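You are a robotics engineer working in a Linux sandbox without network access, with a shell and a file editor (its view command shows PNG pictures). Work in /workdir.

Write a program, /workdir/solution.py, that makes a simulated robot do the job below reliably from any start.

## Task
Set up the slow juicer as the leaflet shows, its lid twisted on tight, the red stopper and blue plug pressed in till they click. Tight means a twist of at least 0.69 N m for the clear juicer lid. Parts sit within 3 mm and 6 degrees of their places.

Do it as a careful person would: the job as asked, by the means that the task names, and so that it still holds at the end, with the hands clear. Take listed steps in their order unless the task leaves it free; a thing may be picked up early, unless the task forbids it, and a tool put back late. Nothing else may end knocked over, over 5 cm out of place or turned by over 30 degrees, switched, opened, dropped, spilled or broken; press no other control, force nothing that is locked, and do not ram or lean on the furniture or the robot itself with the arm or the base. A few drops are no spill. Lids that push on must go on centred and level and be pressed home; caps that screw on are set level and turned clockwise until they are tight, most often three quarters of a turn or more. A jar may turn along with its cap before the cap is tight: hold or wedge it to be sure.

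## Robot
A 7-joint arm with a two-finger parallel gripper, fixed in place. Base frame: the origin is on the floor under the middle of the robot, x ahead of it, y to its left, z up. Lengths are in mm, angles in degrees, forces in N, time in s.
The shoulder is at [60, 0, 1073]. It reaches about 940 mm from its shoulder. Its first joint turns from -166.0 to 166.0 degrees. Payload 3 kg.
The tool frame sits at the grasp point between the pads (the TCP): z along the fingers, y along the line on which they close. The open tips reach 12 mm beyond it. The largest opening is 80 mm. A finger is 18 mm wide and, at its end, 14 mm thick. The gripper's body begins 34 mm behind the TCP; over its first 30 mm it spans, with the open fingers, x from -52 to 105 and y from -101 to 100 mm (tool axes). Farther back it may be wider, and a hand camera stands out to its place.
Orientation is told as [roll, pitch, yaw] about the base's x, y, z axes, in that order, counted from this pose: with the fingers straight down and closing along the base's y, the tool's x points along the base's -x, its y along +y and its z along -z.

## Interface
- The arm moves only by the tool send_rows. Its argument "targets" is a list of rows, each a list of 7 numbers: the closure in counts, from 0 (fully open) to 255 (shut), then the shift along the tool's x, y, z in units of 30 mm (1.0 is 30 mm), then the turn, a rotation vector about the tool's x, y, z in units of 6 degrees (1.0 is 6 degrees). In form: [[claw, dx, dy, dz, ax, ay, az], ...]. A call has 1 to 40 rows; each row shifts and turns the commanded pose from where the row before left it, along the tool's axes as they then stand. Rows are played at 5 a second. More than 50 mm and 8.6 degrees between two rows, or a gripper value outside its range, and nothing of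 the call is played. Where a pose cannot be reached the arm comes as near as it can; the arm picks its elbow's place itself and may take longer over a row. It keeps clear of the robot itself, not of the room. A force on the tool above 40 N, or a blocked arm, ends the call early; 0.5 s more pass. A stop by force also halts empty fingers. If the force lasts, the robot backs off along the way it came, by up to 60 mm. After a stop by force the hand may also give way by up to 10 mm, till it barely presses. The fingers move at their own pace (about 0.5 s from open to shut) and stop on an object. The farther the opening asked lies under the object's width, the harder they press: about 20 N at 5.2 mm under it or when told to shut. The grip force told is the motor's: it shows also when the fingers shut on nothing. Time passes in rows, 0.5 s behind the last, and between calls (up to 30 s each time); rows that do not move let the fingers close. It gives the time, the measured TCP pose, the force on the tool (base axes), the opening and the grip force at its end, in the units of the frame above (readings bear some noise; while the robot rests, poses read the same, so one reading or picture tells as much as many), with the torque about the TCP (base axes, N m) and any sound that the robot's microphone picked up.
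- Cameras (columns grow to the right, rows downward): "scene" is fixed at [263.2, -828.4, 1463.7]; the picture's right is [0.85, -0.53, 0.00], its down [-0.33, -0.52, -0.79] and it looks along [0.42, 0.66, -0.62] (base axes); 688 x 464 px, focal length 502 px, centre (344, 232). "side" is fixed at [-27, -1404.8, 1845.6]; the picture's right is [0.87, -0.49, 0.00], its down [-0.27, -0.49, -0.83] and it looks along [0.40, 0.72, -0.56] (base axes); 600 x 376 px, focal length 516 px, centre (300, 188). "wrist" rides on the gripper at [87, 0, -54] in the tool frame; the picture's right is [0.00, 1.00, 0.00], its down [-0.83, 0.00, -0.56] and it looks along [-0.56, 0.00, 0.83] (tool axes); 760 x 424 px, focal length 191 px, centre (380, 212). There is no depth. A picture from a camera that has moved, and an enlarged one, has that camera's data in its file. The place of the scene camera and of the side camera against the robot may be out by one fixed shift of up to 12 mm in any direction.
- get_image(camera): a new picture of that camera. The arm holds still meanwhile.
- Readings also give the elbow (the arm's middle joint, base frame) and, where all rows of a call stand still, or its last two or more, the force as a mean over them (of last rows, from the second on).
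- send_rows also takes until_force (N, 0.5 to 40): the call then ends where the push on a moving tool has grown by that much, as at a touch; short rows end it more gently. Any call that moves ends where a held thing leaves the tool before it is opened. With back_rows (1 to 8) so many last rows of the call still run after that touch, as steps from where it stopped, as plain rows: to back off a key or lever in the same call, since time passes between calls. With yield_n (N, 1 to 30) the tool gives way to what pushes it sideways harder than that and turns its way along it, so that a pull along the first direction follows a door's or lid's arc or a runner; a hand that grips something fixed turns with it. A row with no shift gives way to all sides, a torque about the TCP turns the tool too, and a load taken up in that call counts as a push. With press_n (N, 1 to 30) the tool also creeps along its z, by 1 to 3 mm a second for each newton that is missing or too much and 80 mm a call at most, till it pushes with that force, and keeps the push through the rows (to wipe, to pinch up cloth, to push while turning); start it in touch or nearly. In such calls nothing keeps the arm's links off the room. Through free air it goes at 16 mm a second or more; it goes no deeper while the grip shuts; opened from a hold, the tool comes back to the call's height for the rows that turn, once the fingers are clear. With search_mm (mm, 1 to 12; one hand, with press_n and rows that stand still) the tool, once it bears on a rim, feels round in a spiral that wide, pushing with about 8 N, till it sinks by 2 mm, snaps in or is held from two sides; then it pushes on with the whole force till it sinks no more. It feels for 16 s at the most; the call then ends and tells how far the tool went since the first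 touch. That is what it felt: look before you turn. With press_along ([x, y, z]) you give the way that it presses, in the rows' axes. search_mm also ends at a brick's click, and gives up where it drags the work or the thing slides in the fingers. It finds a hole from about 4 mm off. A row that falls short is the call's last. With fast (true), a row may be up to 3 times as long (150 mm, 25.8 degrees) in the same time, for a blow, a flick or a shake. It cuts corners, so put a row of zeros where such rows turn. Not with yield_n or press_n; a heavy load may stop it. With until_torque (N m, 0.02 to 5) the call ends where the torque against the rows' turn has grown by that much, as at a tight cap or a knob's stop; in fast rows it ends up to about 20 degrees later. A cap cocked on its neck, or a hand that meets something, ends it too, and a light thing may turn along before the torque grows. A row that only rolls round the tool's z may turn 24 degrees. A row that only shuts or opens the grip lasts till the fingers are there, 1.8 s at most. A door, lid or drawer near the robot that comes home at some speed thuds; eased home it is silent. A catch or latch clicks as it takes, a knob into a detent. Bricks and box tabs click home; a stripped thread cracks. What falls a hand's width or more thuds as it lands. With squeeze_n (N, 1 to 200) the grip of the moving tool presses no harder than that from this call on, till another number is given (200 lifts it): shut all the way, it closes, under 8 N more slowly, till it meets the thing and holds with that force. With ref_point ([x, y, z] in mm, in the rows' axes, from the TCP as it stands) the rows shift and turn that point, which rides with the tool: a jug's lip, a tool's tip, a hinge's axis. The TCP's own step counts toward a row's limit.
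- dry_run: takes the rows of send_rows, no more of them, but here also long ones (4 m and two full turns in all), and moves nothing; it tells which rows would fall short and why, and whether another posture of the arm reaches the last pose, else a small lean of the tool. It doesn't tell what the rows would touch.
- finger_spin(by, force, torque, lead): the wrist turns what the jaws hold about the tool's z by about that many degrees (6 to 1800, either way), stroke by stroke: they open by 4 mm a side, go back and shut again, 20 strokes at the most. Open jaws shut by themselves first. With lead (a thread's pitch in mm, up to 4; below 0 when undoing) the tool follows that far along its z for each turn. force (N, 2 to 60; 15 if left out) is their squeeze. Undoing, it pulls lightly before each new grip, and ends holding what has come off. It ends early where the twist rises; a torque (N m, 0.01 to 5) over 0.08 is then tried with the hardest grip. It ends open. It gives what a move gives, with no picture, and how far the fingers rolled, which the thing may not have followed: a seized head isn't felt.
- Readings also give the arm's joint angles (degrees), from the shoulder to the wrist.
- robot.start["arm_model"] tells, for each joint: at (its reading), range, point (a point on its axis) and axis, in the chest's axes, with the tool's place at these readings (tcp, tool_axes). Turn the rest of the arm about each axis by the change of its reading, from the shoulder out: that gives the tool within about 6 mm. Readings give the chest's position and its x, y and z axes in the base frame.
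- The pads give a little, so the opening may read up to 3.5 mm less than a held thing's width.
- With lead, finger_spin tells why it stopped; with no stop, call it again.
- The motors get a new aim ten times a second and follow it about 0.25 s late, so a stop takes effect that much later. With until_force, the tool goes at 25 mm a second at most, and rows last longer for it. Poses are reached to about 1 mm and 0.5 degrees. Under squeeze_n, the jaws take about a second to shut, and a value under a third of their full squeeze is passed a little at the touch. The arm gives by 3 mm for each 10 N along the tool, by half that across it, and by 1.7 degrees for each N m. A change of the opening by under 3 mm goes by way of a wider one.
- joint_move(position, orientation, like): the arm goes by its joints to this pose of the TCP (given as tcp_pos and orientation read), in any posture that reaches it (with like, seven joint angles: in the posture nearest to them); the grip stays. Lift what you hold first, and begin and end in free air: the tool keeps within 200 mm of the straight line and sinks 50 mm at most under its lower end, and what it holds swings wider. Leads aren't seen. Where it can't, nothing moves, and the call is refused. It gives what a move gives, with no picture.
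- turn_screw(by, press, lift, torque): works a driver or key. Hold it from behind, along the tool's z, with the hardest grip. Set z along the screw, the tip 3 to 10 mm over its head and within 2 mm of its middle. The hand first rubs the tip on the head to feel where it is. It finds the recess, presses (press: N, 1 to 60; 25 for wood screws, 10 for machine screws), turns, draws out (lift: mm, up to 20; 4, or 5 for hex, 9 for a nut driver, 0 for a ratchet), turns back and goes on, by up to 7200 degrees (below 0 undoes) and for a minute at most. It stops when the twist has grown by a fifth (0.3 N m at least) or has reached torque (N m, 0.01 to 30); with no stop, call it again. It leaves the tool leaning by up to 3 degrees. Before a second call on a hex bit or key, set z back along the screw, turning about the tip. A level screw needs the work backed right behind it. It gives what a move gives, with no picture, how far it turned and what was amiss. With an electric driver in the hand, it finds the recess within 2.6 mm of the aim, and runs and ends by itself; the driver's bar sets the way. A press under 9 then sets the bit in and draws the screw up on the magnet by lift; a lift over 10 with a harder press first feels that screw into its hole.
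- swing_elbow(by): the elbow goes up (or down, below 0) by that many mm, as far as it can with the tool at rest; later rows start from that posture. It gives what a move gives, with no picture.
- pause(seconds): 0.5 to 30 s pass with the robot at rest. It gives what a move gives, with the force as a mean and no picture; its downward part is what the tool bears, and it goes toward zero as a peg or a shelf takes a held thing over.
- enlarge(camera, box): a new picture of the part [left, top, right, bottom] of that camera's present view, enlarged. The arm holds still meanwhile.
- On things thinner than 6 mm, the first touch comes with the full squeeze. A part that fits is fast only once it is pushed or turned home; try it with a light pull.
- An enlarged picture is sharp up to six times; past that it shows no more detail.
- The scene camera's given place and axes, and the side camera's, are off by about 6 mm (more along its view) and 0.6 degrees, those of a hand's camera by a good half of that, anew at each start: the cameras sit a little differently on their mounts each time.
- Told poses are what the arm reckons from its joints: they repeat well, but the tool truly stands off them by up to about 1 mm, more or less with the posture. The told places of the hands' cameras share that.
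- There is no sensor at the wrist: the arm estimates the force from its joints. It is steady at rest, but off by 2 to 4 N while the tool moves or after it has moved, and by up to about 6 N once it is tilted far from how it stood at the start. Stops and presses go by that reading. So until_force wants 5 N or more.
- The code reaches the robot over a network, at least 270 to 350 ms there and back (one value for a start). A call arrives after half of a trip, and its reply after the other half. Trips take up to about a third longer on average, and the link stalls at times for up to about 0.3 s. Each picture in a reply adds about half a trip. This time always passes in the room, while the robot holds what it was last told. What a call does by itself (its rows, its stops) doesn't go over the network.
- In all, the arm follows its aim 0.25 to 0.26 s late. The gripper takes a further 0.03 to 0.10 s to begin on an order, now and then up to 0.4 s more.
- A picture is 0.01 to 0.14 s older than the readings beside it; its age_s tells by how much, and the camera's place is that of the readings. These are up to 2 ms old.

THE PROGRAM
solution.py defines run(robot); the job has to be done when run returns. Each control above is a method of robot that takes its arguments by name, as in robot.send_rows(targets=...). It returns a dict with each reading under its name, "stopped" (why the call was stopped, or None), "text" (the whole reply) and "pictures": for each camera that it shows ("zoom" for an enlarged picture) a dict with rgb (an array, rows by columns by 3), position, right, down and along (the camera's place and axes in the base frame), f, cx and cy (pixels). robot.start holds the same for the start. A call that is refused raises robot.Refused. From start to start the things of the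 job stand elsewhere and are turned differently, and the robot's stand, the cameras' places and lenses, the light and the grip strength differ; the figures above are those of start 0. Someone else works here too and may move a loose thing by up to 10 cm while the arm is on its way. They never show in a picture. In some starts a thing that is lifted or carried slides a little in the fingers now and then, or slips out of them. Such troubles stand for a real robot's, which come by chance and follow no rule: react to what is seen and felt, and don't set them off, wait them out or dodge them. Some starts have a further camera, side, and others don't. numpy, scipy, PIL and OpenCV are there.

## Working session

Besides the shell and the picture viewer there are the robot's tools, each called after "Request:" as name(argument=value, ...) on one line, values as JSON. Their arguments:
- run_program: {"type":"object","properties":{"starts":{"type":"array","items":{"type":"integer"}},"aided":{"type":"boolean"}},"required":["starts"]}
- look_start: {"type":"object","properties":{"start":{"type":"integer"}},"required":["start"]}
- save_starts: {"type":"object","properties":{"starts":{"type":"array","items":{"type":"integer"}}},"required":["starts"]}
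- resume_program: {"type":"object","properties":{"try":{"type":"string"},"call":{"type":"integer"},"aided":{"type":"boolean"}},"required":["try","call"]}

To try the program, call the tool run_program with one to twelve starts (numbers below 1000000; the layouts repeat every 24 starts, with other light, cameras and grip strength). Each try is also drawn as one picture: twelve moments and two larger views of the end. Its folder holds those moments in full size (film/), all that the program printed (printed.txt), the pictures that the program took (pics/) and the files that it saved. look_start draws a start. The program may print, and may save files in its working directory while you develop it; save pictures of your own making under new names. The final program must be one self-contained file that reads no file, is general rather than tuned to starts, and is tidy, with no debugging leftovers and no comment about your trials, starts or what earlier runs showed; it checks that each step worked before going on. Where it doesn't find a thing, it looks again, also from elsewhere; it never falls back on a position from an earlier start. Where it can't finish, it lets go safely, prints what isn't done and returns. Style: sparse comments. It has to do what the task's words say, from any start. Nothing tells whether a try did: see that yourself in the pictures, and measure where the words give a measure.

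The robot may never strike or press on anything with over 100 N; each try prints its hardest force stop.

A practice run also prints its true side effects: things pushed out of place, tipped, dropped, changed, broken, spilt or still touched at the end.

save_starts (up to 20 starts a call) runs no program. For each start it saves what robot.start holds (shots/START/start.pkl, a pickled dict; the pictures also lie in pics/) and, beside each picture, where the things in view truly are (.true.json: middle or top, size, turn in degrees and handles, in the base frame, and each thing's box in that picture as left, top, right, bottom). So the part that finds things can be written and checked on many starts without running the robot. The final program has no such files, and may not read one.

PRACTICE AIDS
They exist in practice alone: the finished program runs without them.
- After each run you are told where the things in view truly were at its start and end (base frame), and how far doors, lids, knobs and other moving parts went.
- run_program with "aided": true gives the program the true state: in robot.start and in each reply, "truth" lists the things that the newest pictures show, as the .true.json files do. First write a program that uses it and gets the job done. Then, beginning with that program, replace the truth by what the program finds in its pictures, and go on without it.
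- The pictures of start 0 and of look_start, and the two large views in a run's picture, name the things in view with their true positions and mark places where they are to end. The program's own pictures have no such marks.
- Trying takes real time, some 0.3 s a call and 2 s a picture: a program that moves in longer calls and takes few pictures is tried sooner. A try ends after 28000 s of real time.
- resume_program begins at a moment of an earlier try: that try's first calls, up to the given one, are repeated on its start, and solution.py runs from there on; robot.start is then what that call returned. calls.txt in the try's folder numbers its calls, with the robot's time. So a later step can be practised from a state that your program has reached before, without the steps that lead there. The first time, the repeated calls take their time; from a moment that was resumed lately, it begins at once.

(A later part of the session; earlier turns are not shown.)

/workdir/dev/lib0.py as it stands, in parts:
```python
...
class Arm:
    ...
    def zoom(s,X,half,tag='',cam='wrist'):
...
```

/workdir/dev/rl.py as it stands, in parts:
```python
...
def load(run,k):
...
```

Request:
run_program(starts=[92,93,94,95,149,150,151,152,153,154,155,156])

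```text
start 92: the program ran to its end; ended at 689 s after 309 calls; force stops 0; side effects: none; picture: runs/063_start92/film.png
truly, at the start (base frame, mm): clear juice beaker middle [290.0, 349.0, 786.0], turned -55.0 degrees; black pulp beaker middle [731.0, 87.0, 787.0], turned -53.0 degrees; green froth sieve middle [561.0, 214.0, 776.0], turned -45.0 degrees; clear juicing drum middle [323.0, 792.0, 790.0], turned -157.0 degrees; yellow shaft seal middle [537.0, 144.0, 768.0], turned -31.0 degrees; white wiper frame middle [155.0, 556.0, 794.0], turned -132.0 degrees; gold strainer basket middle [260.0, 477.0, 800.0], turned 173.0 degrees; brown auger middle [520.0, 288.0, 805.0], turned 144.0 degrees; red hopper middle [862.0, 204.0, 777.0], turned -33.0 degrees; black pusher middle [643.0, 162.0, 801.0], turned 27.0 degrees; orange cleaning brush middle [444.0, 317.0, 818.0], turned -45.0 degrees; clear juicer lid middle [698.0, 291.0, 810.0], turned 116.0 degrees; red spout stopper middle [419.0, 286.0, 774.0], turned -99.0 degrees; blue pulp plug middle [460.0, 228.0, 774.0], turned -180.0 degrees
truly, at the end (base frame, mm): clear juice beaker middle [436.0, 552.0, 799.0], turned -66.0 degrees; black pulp beaker middle [580.0, 408.0, 799.0], turned 117.0 degrees; green froth sieve middle [438.0, 552.0, 824.0], turned -29.0 degrees; clear juicing drum middle [506.0, 480.0, 870.0], turned -47.0 degrees; yellow shaft seal middle [507.0, 479.0, 854.0], turned 109.0 degrees; white wiper frame middle [508.0, 479.0, 880.0], turned 134.0 degrees; gold strainer basket middle [508.0, 479.0, 886.0], turned -12.0 degrees; brown auger middle [508.0, 479.0, 903.0], turned -159.0 degrees; red hopper middle [507.0, 479.0, 991.0], turned 89.0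 degrees; black pusher middle [506.0, 479.0, 989.0], turned 158.0 degrees; orange cleaning brush middle [518.0, 393.0, 826.0], turned -65.0 degrees; clear juicer lid middle [507.0, 480.0, 936.0], turned -68.0 degrees; red spout stopper middle [447.0, 544.0, 888.0], turned -171.0 degrees; blue pulp plug middle [566.0, 417.0, 888.0], turned -130.0 degrees; juicer motor base middle [508.0, 479.0, 820.0], turned -45.0 degrees; beige prep board middle [465.0, 437.0, 767.0], turned -45.0 degrees
The juicer is set up.

start 93: the program ran to its end; ended at 668 s after 317 calls; force stops 0; side effects: none; picture: runs/063_start93/film.png
truly, at the start (base frame, mm): clear juice beaker middle [262.0, 361.0, 791.0], turned -59.0 degrees; black pulp beaker middle [778.0, -143.0, 779.0], turned -31.0 degrees; green froth sieve middle [600.0, 63.0, 776.0], turned -138.0 degrees; clear juicing drum middle [391.0, 668.0, 790.0], turned -64.0 degrees; yellow shaft seal middle [325.0, 316.0, 768.0], turned -171.0 degrees; white wiper frame middle [182.0, 556.0, 792.0], turned -35.0 degrees; gold strainer basket middle [351.0, 424.0, 800.0], turned -154.0 degrees; brown auger middle [500.0, 95.0, 805.0], turned -69.0 degrees; red hopper middle [854.0, 51.0, 783.0], turned 74.0 degrees; black pusher middle [655.0, -26.0, 801.0], turned 131.0 degrees; orange cleaning brush middle [515.0, 175.0, 818.0], turned -45.0 degrees; clear juicer lid middle [761.0, 198.0, 810.0], turned -45.0 degrees; red spout stopper middle [576.0, 163.0, 774.0], turned -67.0 degrees; blue pulp plug middle [431.0, 177.0, 774.0], turned 94.0 degrees
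truly, at the end (base frame, mm): clear juice beaker middle [507.0, 410.0, 799.0], turned -30.0 degrees; black pulp beaker middle [650.0, 266.0, 799.0], turned -11.0 degrees; green froth sieve middle [508.0, 411.0, 824.0], turned 43.0 degrees; clear juicing drum middle [577.0, 339.0, 870.0], turned -47.0 degrees; yellow shaft seal middle [579.0, 338.0, 854.0], turned 98.0 degrees; white wiper frame middle [578.0, 339.0, 880.0], turned -47.0 degrees; gold strainer basket middle [579.0, 338.0, 886.0], turned 33.0 degrees; brown auger middle [578.0, 338.0, 903.0], turned -38.0 degrees; red hopper middle [578.0, 338.0, 991.0], turned -19.0 degrees; black pusher middle [577.0, 338.0, 989.0], turned 151.0 degrees; orange cleaning brush middle [588.0, 254.0, 827.0], turned -96.0 degrees; clear juicer lid middle [578.0, 338.0, 936.0], turned 173.0 degrees; red spout stopper middle [518.0, 402.0, 888.0], turned -149.0 degrees; blue pulp plug middle [637.0, 275.0, 888.0], turned -129.0 degrees; juicer motor base middle [578.0, 338.0, 820.0], turned -45.0 degrees; beige prep board middle [536.0, 296.0, 767.0], turned -45.0 degrees
The juicer is set up.

start 94: the program ran to its end; ended at 720 s after 327 calls; force stops 0; side effects: none; picture: runs/063_start94/film.png
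truly, at the start (base frame, mm): clear juice beaker middle [321.0, 388.0, 786.0], turned -168.0 degrees; black pulp beaker middle [741.0, 164.0, 791.0], turned 53.0 degrees; green froth sieve middle [620.0, 276.0, 776.0], turned -55.0 degrees; clear juicing drum middle [430.0, 799.0, 788.0], turned -60.0 degrees; yellow shaft seal middle [497.0, 225.0, 764.0], turned -83.0 degrees; white wiper frame middle [157.0, 701.0, 794.0], turned 109.0 degrees; gold strainer basket middle [321.0, 610.0, 800.0], turned -66.0 degrees; brown auger middle [605.0, 151.0, 805.0], turned 50.0 degrees; red hopper middle [894.0, 212.0, 771.0], turned -100.0 degrees; black pusher middle [720.0, 23.0, 775.0], turned -137.0 degrees; orange cleaning brush middle [479.0, 352.0, 818.0], turned -45.0 degrees; clear juicer lid middle [762.0, 355.0, 810.0], turned 61.0 degrees; red spout stopper middle [414.0, 298.0, 762.0], turned -137.0 degrees; blue pulp plug middle [243.0, 510.0, 774.0], turned 122.0 degrees
truly, at the end (base frame, mm): clear juice beaker middle [472.0, 587.0, 799.0], turned -85.0 degrees; black pulp beaker middle [615.0, 443.0, 799.0], turned 62.0 degrees; green froth sieve middle [472.0, 587.0, 824.0], turned 65.0 degrees; clear juicing drum middle [542.0, 516.0, 870.0], turned -46.0 degrees; yellow shaft seal middle [543.0, 515.0, 854.0], turned 15.0 degrees; white wiper frame middle [543.0, 516.0, 880.0], turned 136.0 degrees; gold strainer basket middle [543.0, 516.0, 886.0], turned -58.0 degrees; brown auger middle [543.0, 515.0, 903.0], turned 25.0 degrees; red hopper middle [543.0, 515.0, 991.0], turned -98.0 degrees; black pusher middle [543.0, 516.0, 989.0], turned 19.0 degrees; orange cleaning brush middle [553.0, 428.0, 826.0], turned -95.0 degrees; clear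 juicer lid middle [543.0, 515.0, 936.0], turned 81.0 degrees; red spout stopper middle [481.0, 578.0, 888.0], turned -55.0 degrees; blue pulp plug middle [603.0, 454.0, 888.0], turned -159.0 degrees; juicer motor base middle [543.0, 515.0, 820.0], turned -45.0 degrees; beige prep board middle [501.0, 472.0, 767.0], turned -45.0 degrees
The juicer is set up.

start 95: the program ran to its end; ended at 690 s after 322 calls; force stops 0; side effects: none; picture: runs/063_start95/film.png
truly, at the start (base frame, mm): clear juice beaker middle [86.0, 441.0, 791.0], turned 17.0 degrees; black pulp beaker middle [484.0, 534.0, 791.0], turned -55.0 degrees; green froth sieve middle [560.0, 726.0, 776.0], turned 2.0 degrees; clear juicing drum middle [2.0, 782.0, 787.0], turned 91.0 degrees; yellow shaft seal middle [318.0, 540.0, 768.0], turned 57.0 degrees; white wiper frame middle [-189.0, 585.0, 794.0], turned 142.0 degrees; gold strainer basket middle [-8.0, 503.0, 800.0], turned 0.0 degrees; brown auger middle [180.0, 423.0, 805.0], turned 78.0 degrees; red hopper middle [655.0, 560.0, 779.0], turned -171.0 degrees; black pusher middle [680.0, 419.0, 789.0], turned 30.0 degrees; orange cleaning brush middle [290.0, 488.0, 818.0], turned 0.0 degrees; clear juicer lid middle [448.0, 678.0, 810.0], turned 0.0 degrees; red spout stopper middle [409.0, 531.0, 774.0], turned -66.0 degrees; blue pulp plug middle [-49.0, 618.0, 774.0], turned 102.0 degrees
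truly, at the end (base frame, mm): clear juice beaker middle [119.0, 649.0, 799.0], turned 147.0 degrees; black pulp beaker middle [321.0, 648.0, 799.0], turned -66.0 degrees; green froth sieve middle [118.0, 649.0, 824.0], turned -59.0 degrees; clear juicing drum middle [218.0, 648.0, 870.0], turned -2.0 degrees; yellow shaft seal middle [220.0, 648.0, 854.0], turned -16.0 degrees; white wiper frame middle [219.0, 647.0, 880.0], turned 178.0 degrees; gold strainer basket middle [220.0, 647.0, 886.0], turned -171.0 degrees; brown auger middle [220.0, 648.0, 903.0], turned 128.0 degrees; red hopper middle [220.0, 648.0, 991.0], turned -43.0 degrees; black pusher middle [220.0, 649.0, 989.0], turned -51.0 degrees; orange cleaning brush middle [288.0, 594.0, 826.0], turned -10.0 degrees; clear juicer lid middle [219.0, 648.0, 936.0], turned -93.0 degrees; red spout stopper middle [131.0, 651.0, 888.0], turned -39.0 degrees; blue pulp plug middle [305.0, 644.0, 888.0], turned 128.0 degrees; juicer motor base middle [220.0, 648.0, 820.0], turned 0.0 degrees; beige prep board middle [220.0, 588.0, 767.0], turned 0.0 degrees
The juicer is set up.

start 149: the program ran to its end; ended at 666 s after 299 calls; force stops 0; side effects: none; picture: runs/063_start149/film.png
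truly, at the start (base frame, mm): clear juice beaker middle [418.0, 421.0, 791.0], turned -45.0 degrees; black pulp beaker middle [867.0, 54.0, 779.0], turned 83.0 degrees; green froth sieve middle [667.0, 179.0, 776.0], turned -45.0 degrees; clear juicing drum middle [511.0, 736.0, 787.0], turned 15.0 degrees; yellow shaft seal middle [594.0, 257.0, 768.0], turned 30.0 degrees; white wiper frame middle [211.0, 602.0, 794.0], turned -63.0 degrees; gold strainer basket middle [327.0, 472.0, 800.0], turned -54.0 degrees; brown auger middle [629.0, 105.0, 805.0], turned 171.0 degrees; red hopper middle [895.0, 211.0, 783.0], turned -114.0 degrees; black pusher middle [767.0, 115.0, 801.0], turned -94.0 degrees; orange cleaning brush middle [550.0, 281.0, 818.0], turned -45.0 degrees; clear juicer lid middle [796.0, 304.0, 810.0], turned -45.0 degrees; red spout stopper middle [436.0, 536.0, 774.0], turned -158.0 degrees; blue pulp plug middle [718.0, 240.0, 774.0], turned -112.0 degrees; juicer motor base middle [614.0, 444.0, 820.0], turned -45.0 degrees; beige prep board middle [571.0, 402.0, 767.0], turned -45.0 degrees
truly, at the end (base frame, mm): clear juice beaker middle [542.0, 516.0, 799.0], turned 125.0 degrees; black pulp beaker middle [685.0, 372.0, 799.0], turned -137.0 degrees; green froth sieve middle [542.0, 516.0, 824.0], turned 35.0 degrees; clear juicing drum middle [612.0, 445.0, 870.0], turned -47.0 degrees; yellow shaft seal middle [613.0, 444.0, 854.0], turned 0.0 degrees; white wiper frame middle [612.0, 444.0, 880.0], turned 133.0 degrees; gold strainer basket middle [613.0, 444.0, 886.0], turned 125.0 degrees; brown auger middle [614.0, 444.0, 903.0], turned -98.0 degrees; red hopper middle [612.0, 444.0, 991.0], turned -154.0 degrees; black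 pusher middle [612.0, 444.0, 989.0], turned -134.0 degrees; orange cleaning brush middle [624.0, 357.0, 826.0], turned -95.0 degrees; clear juicer lid middle [613.0, 444.0, 936.0], turned -158.0 degrees; red spout stopper middle [553.0, 509.0, 888.0], turned 130.0 degrees; blue pulp plug middle [671.0, 381.0, 888.0], turned -35.0 degrees; juicer motor base middle [614.0, 444.0, 820.0], turned -45.0 degrees; beige prep board middle [571.0, 402.0, 767.0], turned -45.0 degrees
The juicer is set up.

start 150: the program ran to its end; ended at 808 s after 334 calls; force stops 0; side effects: none; picture: runs/063_start150/film.png
truly, at the start (base frame, mm): clear juice beaker middle [286.0, 610.0, 791.0], turned 106.0 degrees; black pulp beaker middle [694.0, -30.0, 791.0], turned 48.0 degrees; green froth sieve middle [917.0, 22.0, 764.0], turned 132.0 degrees; clear juicing drum middle [450.0, 674.0, 790.0], turned 41.0 degrees; yellow shaft seal middle [648.0, 98.0, 768.0], turned -111.0 degrees; white wiper frame middle [204.0, 491.0, 794.0], turned -134.0 degrees; gold strainer basket middle [350.0, 432.0, 800.0], turned -45.0 degrees; brown auger middle [583.0, 161.0, 805.0], turned 153.0 degrees; red hopper middle [882.0, 126.0, 783.0], turned -45.0 degrees; black pusher middle [800.0, 8.0, 801.0], turned 118.0 degrees; orange cleaning brush middle [550.0, 211.0, 818.0], turned -45.0 degrees; clear juicer lid middle [740.0, 177.0, 810.0], turned -47.0 degrees; red spout stopper middle [402.0, 277.0, 774.0], turned 35.0 degrees; blue pulp plug middle [619.0, 232.0, 774.0], turned -155.0 degrees
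truly, at the end (base frame, mm): clear juice beaker middle [543.0, 445.0, 799.0], turned -164.0 degrees; black pulp beaker middle [685.0, 302.0, 799.0], turned 39.0 degrees; green froth sieve middle [542.0, 446.0, 824.0], turned 102.0 degrees; clear juicing drum middle [613.0, 374.0, 870.0], turned -44.0 degrees; yellow shaft seal middle [614.0, 373.0, 854.0], turned -67.0 degrees; white wiper frame middle [614.0, 374.0, 880.0], turned 137.0 degrees; gold strainer basket middle [613.0, 374.0, 886.0], turned 145.0 degrees; brown auger middle [614.0, 373.0, 903.0], turned -97.0 degrees; red hopper middle [613.0, 373.0, 991.0], turned 32.0 degrees; black pusher middle [613.0, 373.0, 989.0], turned 77.0 degrees; orange cleaning brush middle [623.0, 287.0, 826.0], turned -65.0 degrees; clear juicer lid middle [613.0, 374.0, 936.0], turned 83.0 degrees; red spout stopper middle [551.0, 435.0, 888.0], turned 136.0 degrees; blue pulp plug middle [674.0, 313.0, 889.0], turned -86.0 degrees; juicer motor base middle [614.0, 373.0, 820.0], turned -45.0 degrees; beige prep board middle [571.0, 331.0, 767.0], turned -45.0 degrees
The juicer is set up.

start 151: the program ran to its end; ended at 702 s after 305 calls; force stops 0; side effects: none; picture: runs/063_start151/film.png
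truly, at the start (base frame, mm): clear juice beaker middle [619.0, 479.0, 786.0], turned -33.0 degrees; black pulp beaker middle [901.0, -72.0, 779.0], turned -4.0 degrees; green froth sieve middle [571.0, 22.0, 776.0], turned 45.0 degrees; clear juicing drum middle [388.0, 583.0, 790.0], turned -149.0 degrees; yellow shaft seal middle [430.0, 181.0, 768.0], turned -103.0 degrees; white wiper frame middle [186.0, 486.0, 792.0], turned 95.0 degrees; gold strainer basket middle [310.0, 350.0, 800.0], turned 159.0 degrees; brown auger middle [721.0, -57.0, 805.0], turned 22.0 degrees; red hopper middle [813.0, -8.0, 783.0], turned 138.0 degrees; black pusher middle [928.0, 82.0, 801.0], turned 49.0 degrees; orange cleaning brush middle [550.0, 140.0, 818.0], turned -45.0 degrees; clear juicer lid middle [796.0, 163.0, 810.0], turned -45.0 degrees; red spout stopper middle [706.0, 124.0, 774.0], turned 162.0 degrees; blue pulp plug middle [681.0, 388.0, 774.0], turned -17.0 degrees
truly, at the end (base frame, mm): clear juice beaker middle [542.0, 374.0, 799.0], turned -132.0 degrees; black pulp beaker middle [686.0, 231.0, 799.0], turned 166.0 degrees; green froth sieve middle [543.0, 374.0, 824.0], turned 45.0 degrees; clear juicing drum middle [612.0, 304.0, 870.0], turned -45.0 degrees; yellow shaft seal middle [614.0, 303.0, 854.0], turned -22.0 degrees; white wiper frame middle [613.0, 302.0, 880.0], turned -45.0 degrees; gold strainer basket middle [613.0, 302.0, 886.0], turned -41.0 degrees; brown auger middle [614.0, 303.0, 903.0], turned 70.0 degrees; red hopper middle [613.0, 303.0, 991.0], turned -92.0 degrees; black pusher middle [614.0, 303.0, 989.0], turned 178.0 degrees; orange cleaning brush middle [624.0, 216.0, 826.0], turned -95.0 degrees; clear juicer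 lid middle [613.0, 303.0, 936.0], turned -165.0 degrees; red spout stopper middle [551.0, 366.0, 888.0], turned -120.0 degrees; blue pulp plug middle [674.0, 242.0, 888.0], turned -89.0 degrees; juicer motor base middle [614.0, 303.0, 820.0], turned -45.0 degrees; beige prep board middle [571.0, 260.0, 767.0], turned -45.0 degrees
The juicer is set up.

start 152: the program ran to its end; ended at 797 s after 340 calls; force stops 0; side effects: none; picture: runs/063_start152/film.png
truly, at the start (base frame, mm): clear juice beaker middle [369.0, 310.0, 791.0], turned -172.0 degrees; black pulp beaker middle [590.0, 50.0, 787.0], turned -92.0 degrees; green froth sieve middle [699.0, 5.0, 776.0], turned 66.0 degrees; clear juicing drum middle [486.0, 618.0, 790.0], turned 19.0 degrees; yellow shaft seal middle [436.0, 392.0, 768.0], turned 8.0 degrees; white wiper frame middle [233.0, 479.0, 794.0], turned 125.0 degrees; gold strainer basket middle [350.0, 432.0, 800.0], turned -45.0 degrees; brown auger middle [475.0, 192.0, 805.0], turned 90.0 degrees; red hopper middle [891.0, 17.0, 777.0], turned -61.0 degrees; black pusher middle [557.0, 140.0, 801.0], turned -124.0 degrees; orange cleaning brush middle [550.0, 211.0, 818.0], turned -45.0 degrees; clear juicer lid middle [794.0, 199.0, 810.0], turned 50.0 degrees; red spout stopper middle [531.0, 248.0, 774.0], turned 50.0 degrees; blue pulp plug middle [527.0, 322.0, 774.0], turned 41.0 degrees
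truly, at the end (base frame, mm): clear juice beaker middle [543.0, 446.0, 799.0], turned -131.0 degrees; black pulp beaker middle [685.0, 301.0, 799.0], turned -145.0 degrees; green froth sieve middle [543.0, 446.0, 824.0], turned 26.0 degrees; clear juicing drum middle [613.0, 374.0, 870.0], turned -47.0 degrees; yellow shaft seal middle [614.0, 373.0, 854.0], turned -33.0 degrees; white wiper frame middle [614.0, 373.0, 880.0], turned 133.0 degrees; gold strainer basket middle [614.0, 373.0, 886.0], turned -177.0 degrees; brown auger middle [614.0, 373.0, 903.0], turned 70.0 degrees; red hopper middle [613.0, 373.0, 991.0], turned -91.0 degrees; black pusher middle [614.0, 373.0, 989.0], turned 76.0 degrees; orange cleaning brush middle [624.0, 287.0, 826.0], turned -95.0 degrees; clear juicer lid middle [613.0, 374.0, 936.0], turned -162.0 degrees; red spout stopper middle [553.0, 438.0, 888.0], turned 139.0 degrees; blue pulp plug middle [672.0, 311.0, 888.0], turned 168.0 degrees; juicer motor base middle [614.0, 373.0, 820.0], turned -45.0 degrees; beige prep board middle [571.0, 331.0, 767.0], turned -45.0 degrees
The juicer is set up.

start 153: the program ran to its end; ended at 650 s after 306 calls; force stops 0; side effects: none; picture: runs/063_start153/film.png
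truly, at the start (base frame, mm): clear juice beaker middle [332.0, 449.0, 791.0], turned -63.0 degrees; black pulp beaker middle [805.0, -29.0, 791.0], turned -88.0 degrees; green froth sieve middle [857.0, -124.0, 764.0], turned -155.0 degrees; clear juicing drum middle [492.0, 578.0, 790.0], turned -69.0 degrees; yellow shaft seal middle [502.0, 96.0, 768.0], turned -14.0 degrees; white wiper frame middle [192.0, 474.0, 794.0], turned 158.0 degrees; gold strainer basket middle [317.0, 317.0, 800.0], turned -131.0 degrees; brown auger middle [387.0, 206.0, 805.0], turned 156.0 degrees; red hopper middle [882.0, 55.0, 783.0], turned -45.0 degrees; black pusher middle [957.0, -8.0, 789.0], turned 34.0 degrees; orange cleaning brush middle [550.0, 140.0, 818.0], turned -45.0 degrees; clear juicer lid middle [796.0, 163.0, 810.0], turned -45.0 degrees; red spout stopper middle [415.0, 383.0, 774.0], turned 129.0 degrees; blue pulp plug middle [589.0, -23.0, 762.0], turned -65.0 degrees
truly, at the end (base frame, mm): clear juice beaker middle [543.0, 375.0, 799.0], turned -1.0 degrees; black pulp beaker middle [686.0, 231.0, 799.0], turned -58.0 degrees; green froth sieve middle [543.0, 375.0, 824.0], turned 165.0 degrees; clear juicing drum middle [613.0, 303.0, 870.0], turned -46.0 degrees; yellow shaft seal middle [614.0, 302.0, 854.0], turned 176.0 degrees; white wiper frame middle [614.0, 303.0, 880.0], turned 136.0 degrees; gold strainer basket middle [614.0, 302.0, 886.0], turned 29.0 degrees; brown auger middle [614.0, 303.0, 903.0], turned -158.0 degrees; red hopper middle [614.0, 303.0, 991.0], turned -46.0 degrees; black pusher middle [614.0, 302.0, 989.0], turned 173.0 degrees; orange cleaning brush middle [624.0, 216.0, 826.0], turned -55.0 degrees; clear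 juicer lid middle [613.0, 303.0, 936.0], turned 135.0 degrees; red spout stopper middle [552.0, 366.0, 888.0], turned 48.0 degrees; blue pulp plug middle [673.0, 241.0, 889.0], turned 24.0 degrees; juicer motor base middle [614.0, 303.0, 820.0], turned -45.0 degrees; beige prep board middle [571.0, 260.0, 767.0], turned -45.0 degrees
The juicer is set up.

start 154: the program ran to its end; ended at 709 s after 328 calls; force stops 0; side effects: none; picture: runs/063_start154/film.png
truly, at the start (base frame, mm): clear juice beaker middle [559.0, 554.0, 784.0], turned -32.0 degrees; black pulp beaker middle [584.0, 25.0, 791.0], turned -19.0 degrees; green froth sieve middle [457.0, 137.0, 776.0], turned -115.0 degrees; clear juicing drum middle [407.0, 641.0, 790.0], turned -136.0 degrees; yellow shaft seal middle [510.0, 64.0, 762.0], turned -103.0 degrees; white wiper frame middle [350.0, 285.0, 794.0], turned 111.0 degrees; gold strainer basket middle [252.0, 404.0, 800.0], turned -16.0 degrees; brown auger middle [720.0, -25.0, 805.0], turned 43.0 degrees; red hopper middle [846.0, 25.0, 771.0], turned -132.0 degrees; black pusher middle [653.0, 124.0, 801.0], turned -16.0 degrees; orange cleaning brush middle [479.0, 211.0, 818.0], turned -45.0 degrees; clear juicer lid middle [725.0, 233.0, 810.0], turned -45.0 degrees; red spout stopper middle [346.0, 481.0, 774.0], turned 75.0 degrees; blue pulp plug middle [300.0, 516.0, 774.0], turned 108.0 degrees
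truly, at the end (base frame, mm): clear juice beaker middle [472.0, 445.0, 799.0], turned -142.0 degrees; black pulp beaker middle [616.0, 302.0, 799.0], turned -58.0 degrees; green froth sieve middle [472.0, 447.0, 824.0], turned 46.0 degrees; clear juicing drum middle [542.0, 375.0, 870.0], turned -48.0 degrees; yellow shaft seal middle [543.0, 373.0, 854.0], turned -134.0 degrees; white wiper frame middle [544.0, 373.0, 880.0], turned 134.0 degrees; gold strainer basket middle [543.0, 373.0, 886.0], turned 131.0 degrees; brown auger middle [543.0, 373.0, 903.0], turned 82.0 degrees; red hopper middle [543.0, 374.0, 991.0], turned -91.0 degrees; black pusher middle [544.0, 374.0, 989.0], turned -46.0 degrees; orange cleaning brush middle [553.0, 287.0, 826.0], turned -65.0 degrees; clear juicer lid middle [543.0, 374.0, 936.0], turned 82.0 degrees; red spout stopper middle [484.0, 439.0, 888.0], turned 3.0 degrees; blue pulp plug middle [600.0, 310.0, 888.0], turned 25.0 degrees; juicer motor base middle [543.0, 373.0, 820.0], turned -45.0 degrees; beige prep board middle [501.0, 331.0, 767.0], turned -45.0 degrees
The juicer is set up.

start 155: the program ran to its end; ended at 874 s after 373 calls; force stops 0; side effects: none; picture: runs/063_start155/film.png
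truly, at the start (base frame, mm): clear juice beaker middle [495.0, 41.0, 791.0], turned 142.0 degrees; black pulp beaker middle [557.0, -530.0, 779.0], turned -93.0 degrees; green froth sieve middle [500.0, -292.0, 776.0], turned -74.0 degrees; clear juicing drum middle [816.0, 255.0, 789.0], turned 42.0 degrees; yellow shaft seal middle [461.0, -63.0, 764.0], turned -102.0 degrees; white wiper frame middle [597.0, 318.0, 794.0], turned 32.0 degrees; gold strainer basket middle [604.0, 168.0, 800.0], turned -81.0 degrees; brown auger middle [595.0, -342.0, 805.0], turned 124.0 degrees; red hopper middle [675.0, -483.0, 783.0], turned 85.0 degrees; black pusher middle [771.0, -487.0, 801.0], turned -167.0 degrees; orange cleaning brush middle [538.0, -140.0, 818.0], turned -90.0 degrees; clear juicer lid middle [728.0, -298.0, 810.0], turned -90.0 degrees; red spout stopper middle [606.0, -94.0, 774.0], turned 173.0 degrees; blue pulp plug middle [478.0, -223.0, 774.0], turned -71.0 degrees
truly, at the end (base frame, mm): clear juice beaker middle [698.0, 32.0, 799.0], turned -178.0 degrees; black pulp beaker middle [698.0, -171.0, 799.0], turned -94.0 degrees; green froth sieve middle [699.0, 31.0, 824.0], turned -63.0 degrees; clear juicing drum middle [698.0, -68.0, 870.0], turned -91.0 degrees; yellow shaft seal middle [698.0, -69.0, 854.0], turned 106.0 degrees; white wiper frame middle [699.0, -69.0, 880.0], turned 89.0 degrees; gold strainer basket middle [698.0, -70.0, 886.0], turned -72.0 degrees; brown auger middle [698.0, -70.0, 903.0], turned 156.0 degrees; red hopper middle [698.0, -69.0, 991.0], turned -167.0 degrees; black pusher middle [698.0, -70.0, 989.0], turned -57.0 degrees; orange cleaning brush middle [644.0, -138.0, 826.0], turned -89.0 degrees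; clear juicer lid middle [698.0, -69.0, 936.0], turned 119.0 degrees; red spout stopper middle [700.0, 19.0, 888.0], turned -18.0 degrees; blue pulp plug middle [696.0, -155.0, 888.0], turned -138.0 degrees; juicer motor base middle [698.0, -70.0, 820.0], turned -90.0 degrees; beige prep board middle [638.0, -70.0, 767.0], turned -90.0 degrees
The juicer is set up.

start 156: the program ran to its end; ended at 764 s after 329 calls; force stops 0; side effects: none; picture: runs/063_start156/film.png
truly, at the start (base frame, mm): clear juice beaker middle [337.0, 460.0, 791.0], turned -32.0 degrees; black pulp beaker middle [648.0, 213.0, 791.0], turned -34.0 degrees; green froth sieve middle [582.0, 159.0, 776.0], turned 58.0 degrees; clear juicing drum middle [438.0, 792.0, 788.0], turned 174.0 degrees; yellow shaft seal middle [366.0, 356.0, 764.0], turned -174.0 degrees; white wiper frame middle [222.0, 703.0, 794.0], turned -61.0 degrees; gold strainer basket middle [305.0, 572.0, 800.0], turned -128.0 degrees; brown auger middle [496.0, 260.0, 805.0], turned -152.0 degrees; red hopper middle [911.0, 161.0, 771.0], turned -168.0 degrees; black pusher middle [758.0, -13.0, 789.0], turned -65.0 degrees; orange cleaning brush middle [515.0, 317.0, 818.0], turned -45.0 degrees; clear juicer lid middle [761.0, 339.0, 810.0], turned -45.0 degrees; red spout stopper middle [754.0, 222.0, 774.0], turned -25.0 degrees; blue pulp plug middle [486.0, 416.0, 774.0], turned 112.0 degrees
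truly, at the end (base frame, mm): clear juice beaker middle [507.0, 552.0, 799.0], turned -1.0 degrees; black pulp beaker middle [650.0, 408.0, 799.0], turned -94.0 degrees; green froth sieve middle [507.0, 551.0, 824.0], turned -112.0 degrees; clear juicing drum middle [578.0, 480.0, 870.0], turned -45.0 degrees; yellow shaft seal middle [579.0, 479.0, 854.0], turned 0.0 degrees; white wiper frame middle [579.0, 479.0, 880.0], turned -44.0 degrees; gold strainer basket middle [579.0, 479.0, 886.0], turned 12.0 degrees; brown auger middle [579.0, 479.0, 903.0], turned -42.0 degrees; red hopper middle [579.0, 480.0, 991.0], turned -155.0 degrees; black pusher middle [579.0, 479.0, 989.0], turned -67.0 degrees; orange cleaning brush middle [588.0, 393.0, 826.0], turned -75.0 degrees; clear juicer lid middle [579.0, 480.0, 936.0], turned 155.0 degrees; red spout stopper middle [517.0, 542.0, 888.0], turned 35.0 degrees; blue pulp plug middle [639.0, 419.0, 888.0], turned -109.0 degrees; juicer motor base middle [578.0, 479.0, 820.0], turned -45.0 degrees; beige prep board middle [536.0, 437.0, 767.0], turned -45.0 degrees
The juicer is set up.
```

View /workdir/runs/063_start155/film.png

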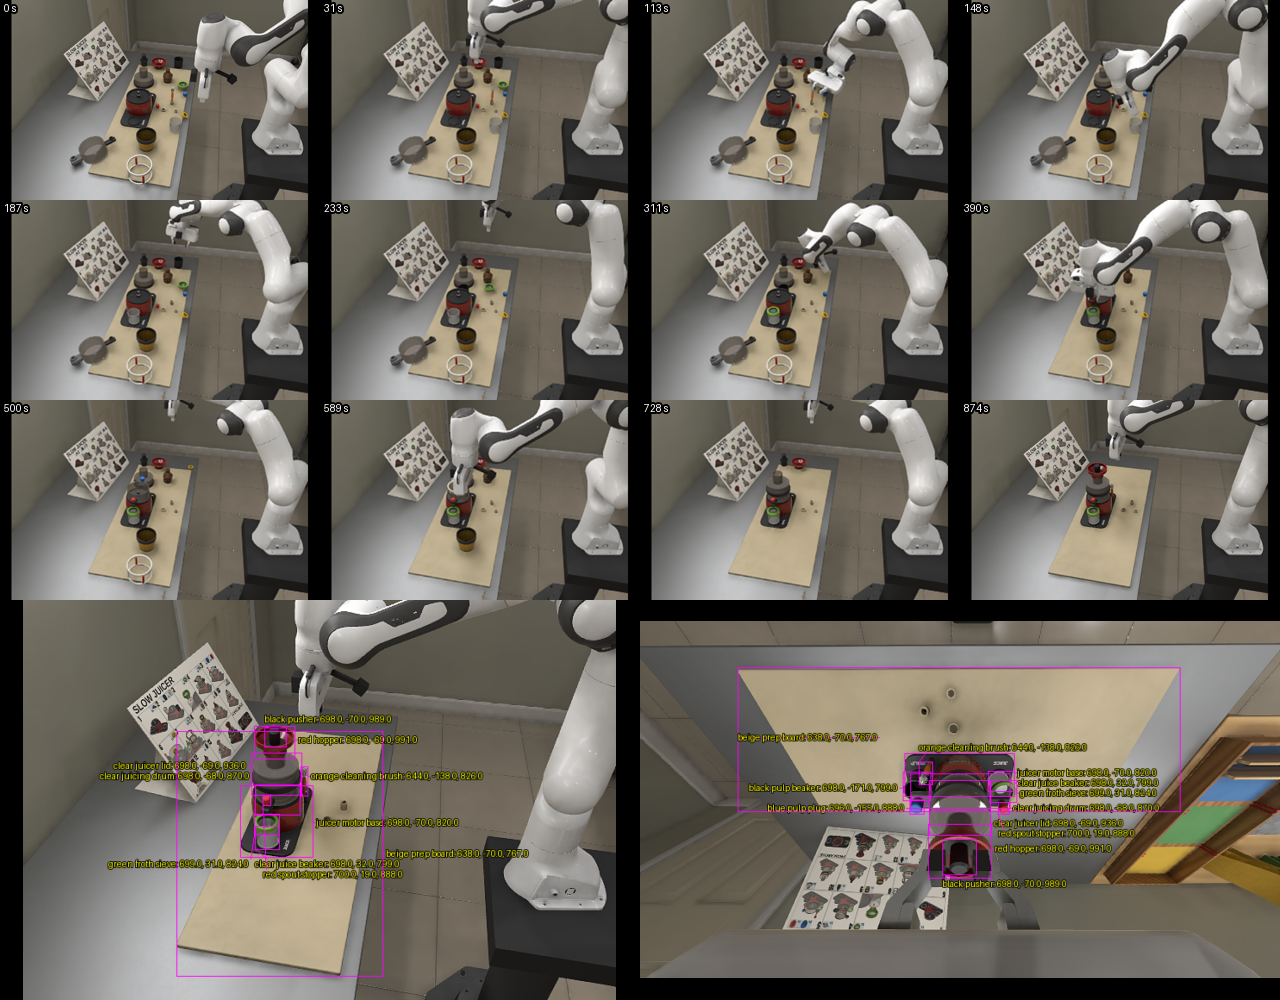

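```bash
cd /workdir/dev; cat > t68.py <<'E'
import sys,glob,json,cv2,numpy as np
# contact sheet of a run's own pictures
run=sys.argv[1]; lo,hi=int(sys.argv[2]),int(sys.argv[3])
fs=sorted(glob.glob(f'/workdir/runs/{run}/pics/*zoom.png'))[lo:hi]
ims=[]
for f in fs:
    im=cv2.resize(cv2.imread(f),(200,112),interpolation=cv2.INTER_AREA); cv2.putText(im,f.split('/')[-1][:3],(2,12),0,0.45,(0,255,255),1); ims.append(im)
while len(ims)%10: ims.append(ims[0]*0)
cv2.imwrite(sys.argv[4],np.vstack([np.hstack(ims[i:i+10]) for i in range(0,len(ims),10)]))
E
python3 t68.py 063_start155 9 200 ../pics/a.png; for s in 92 93 94 95 149 150 151 152 153 154 155 156; do echo $s $(ls ../runs/063_start$s/pics/*zoom.png | wc -l); done
```

```text
92 88
93 88
94 92
95 91
149 85
150 95
151 86
152 92
153 86
154 90
155 107
156 93
```

View /workdir/pics/a.png

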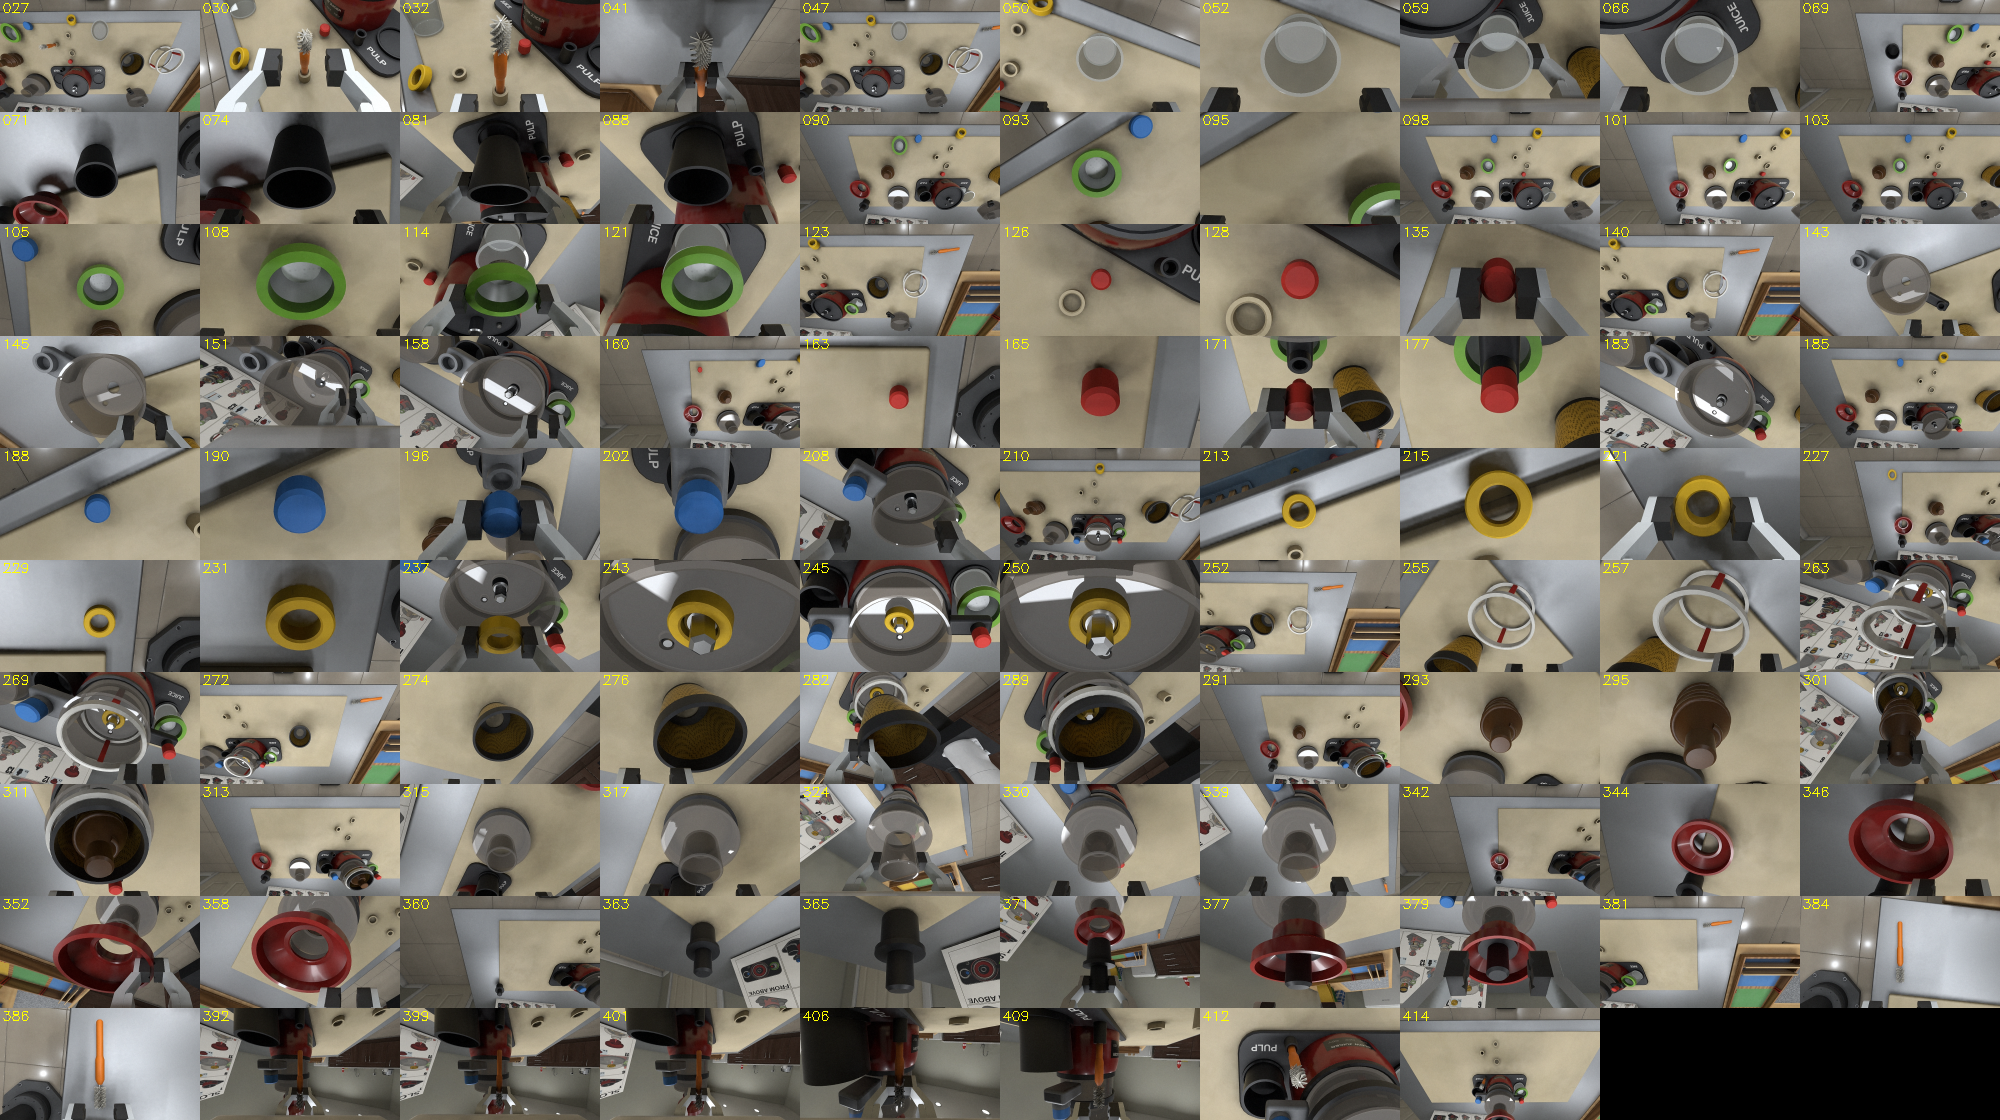

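```bash
cd /workdir/dev; python3 t68.py 063_start150 9 200 ../pics/a.png; python3 t68.py 063_start152 9 200 ../pics/b.png; python3 t68.py 063_start156 9 200 ../pics/c.png; python3 t68.py 063_start94 9 200 ../pics/d.png; cat > t69.py <<'E'
import sys,glob,json,numpy as np
# runs of consecutive bench overviews (a search for a lost part shows as three or more in a row)
for run in sys.argv[1:]:
    fs=sorted(glob.glob(f'/workdir/runs/{run}/pics/*zoom.json'))[9:]
    seq=[(f.split('/')[-1][:3],json.load(open(f))['f']) for f in fs]
    lo=min(f for _,f in seq); out=[];cur=[]
    for n,f in seq+[('x',1e9)]:
        if f<lo*1.03: cur.append(n)
        else:
            if len(cur)>=2: out.append(cur)
            cur=[]
    print(run,round(lo),out)
E
python3 t69.py $(cd ../runs; ls -d 063_*)
```

```text
063_start149 214 []
063_start150 207 []
063_start151 203 []
063_start152 201 []
063_start153 212 []
063_start154 204 []
063_start155 209 [['392', '399', '401']]
063_start156 196 []
063_start92 199 []
063_start93 192 []
063_start94 198 []
063_start95 208 []
```

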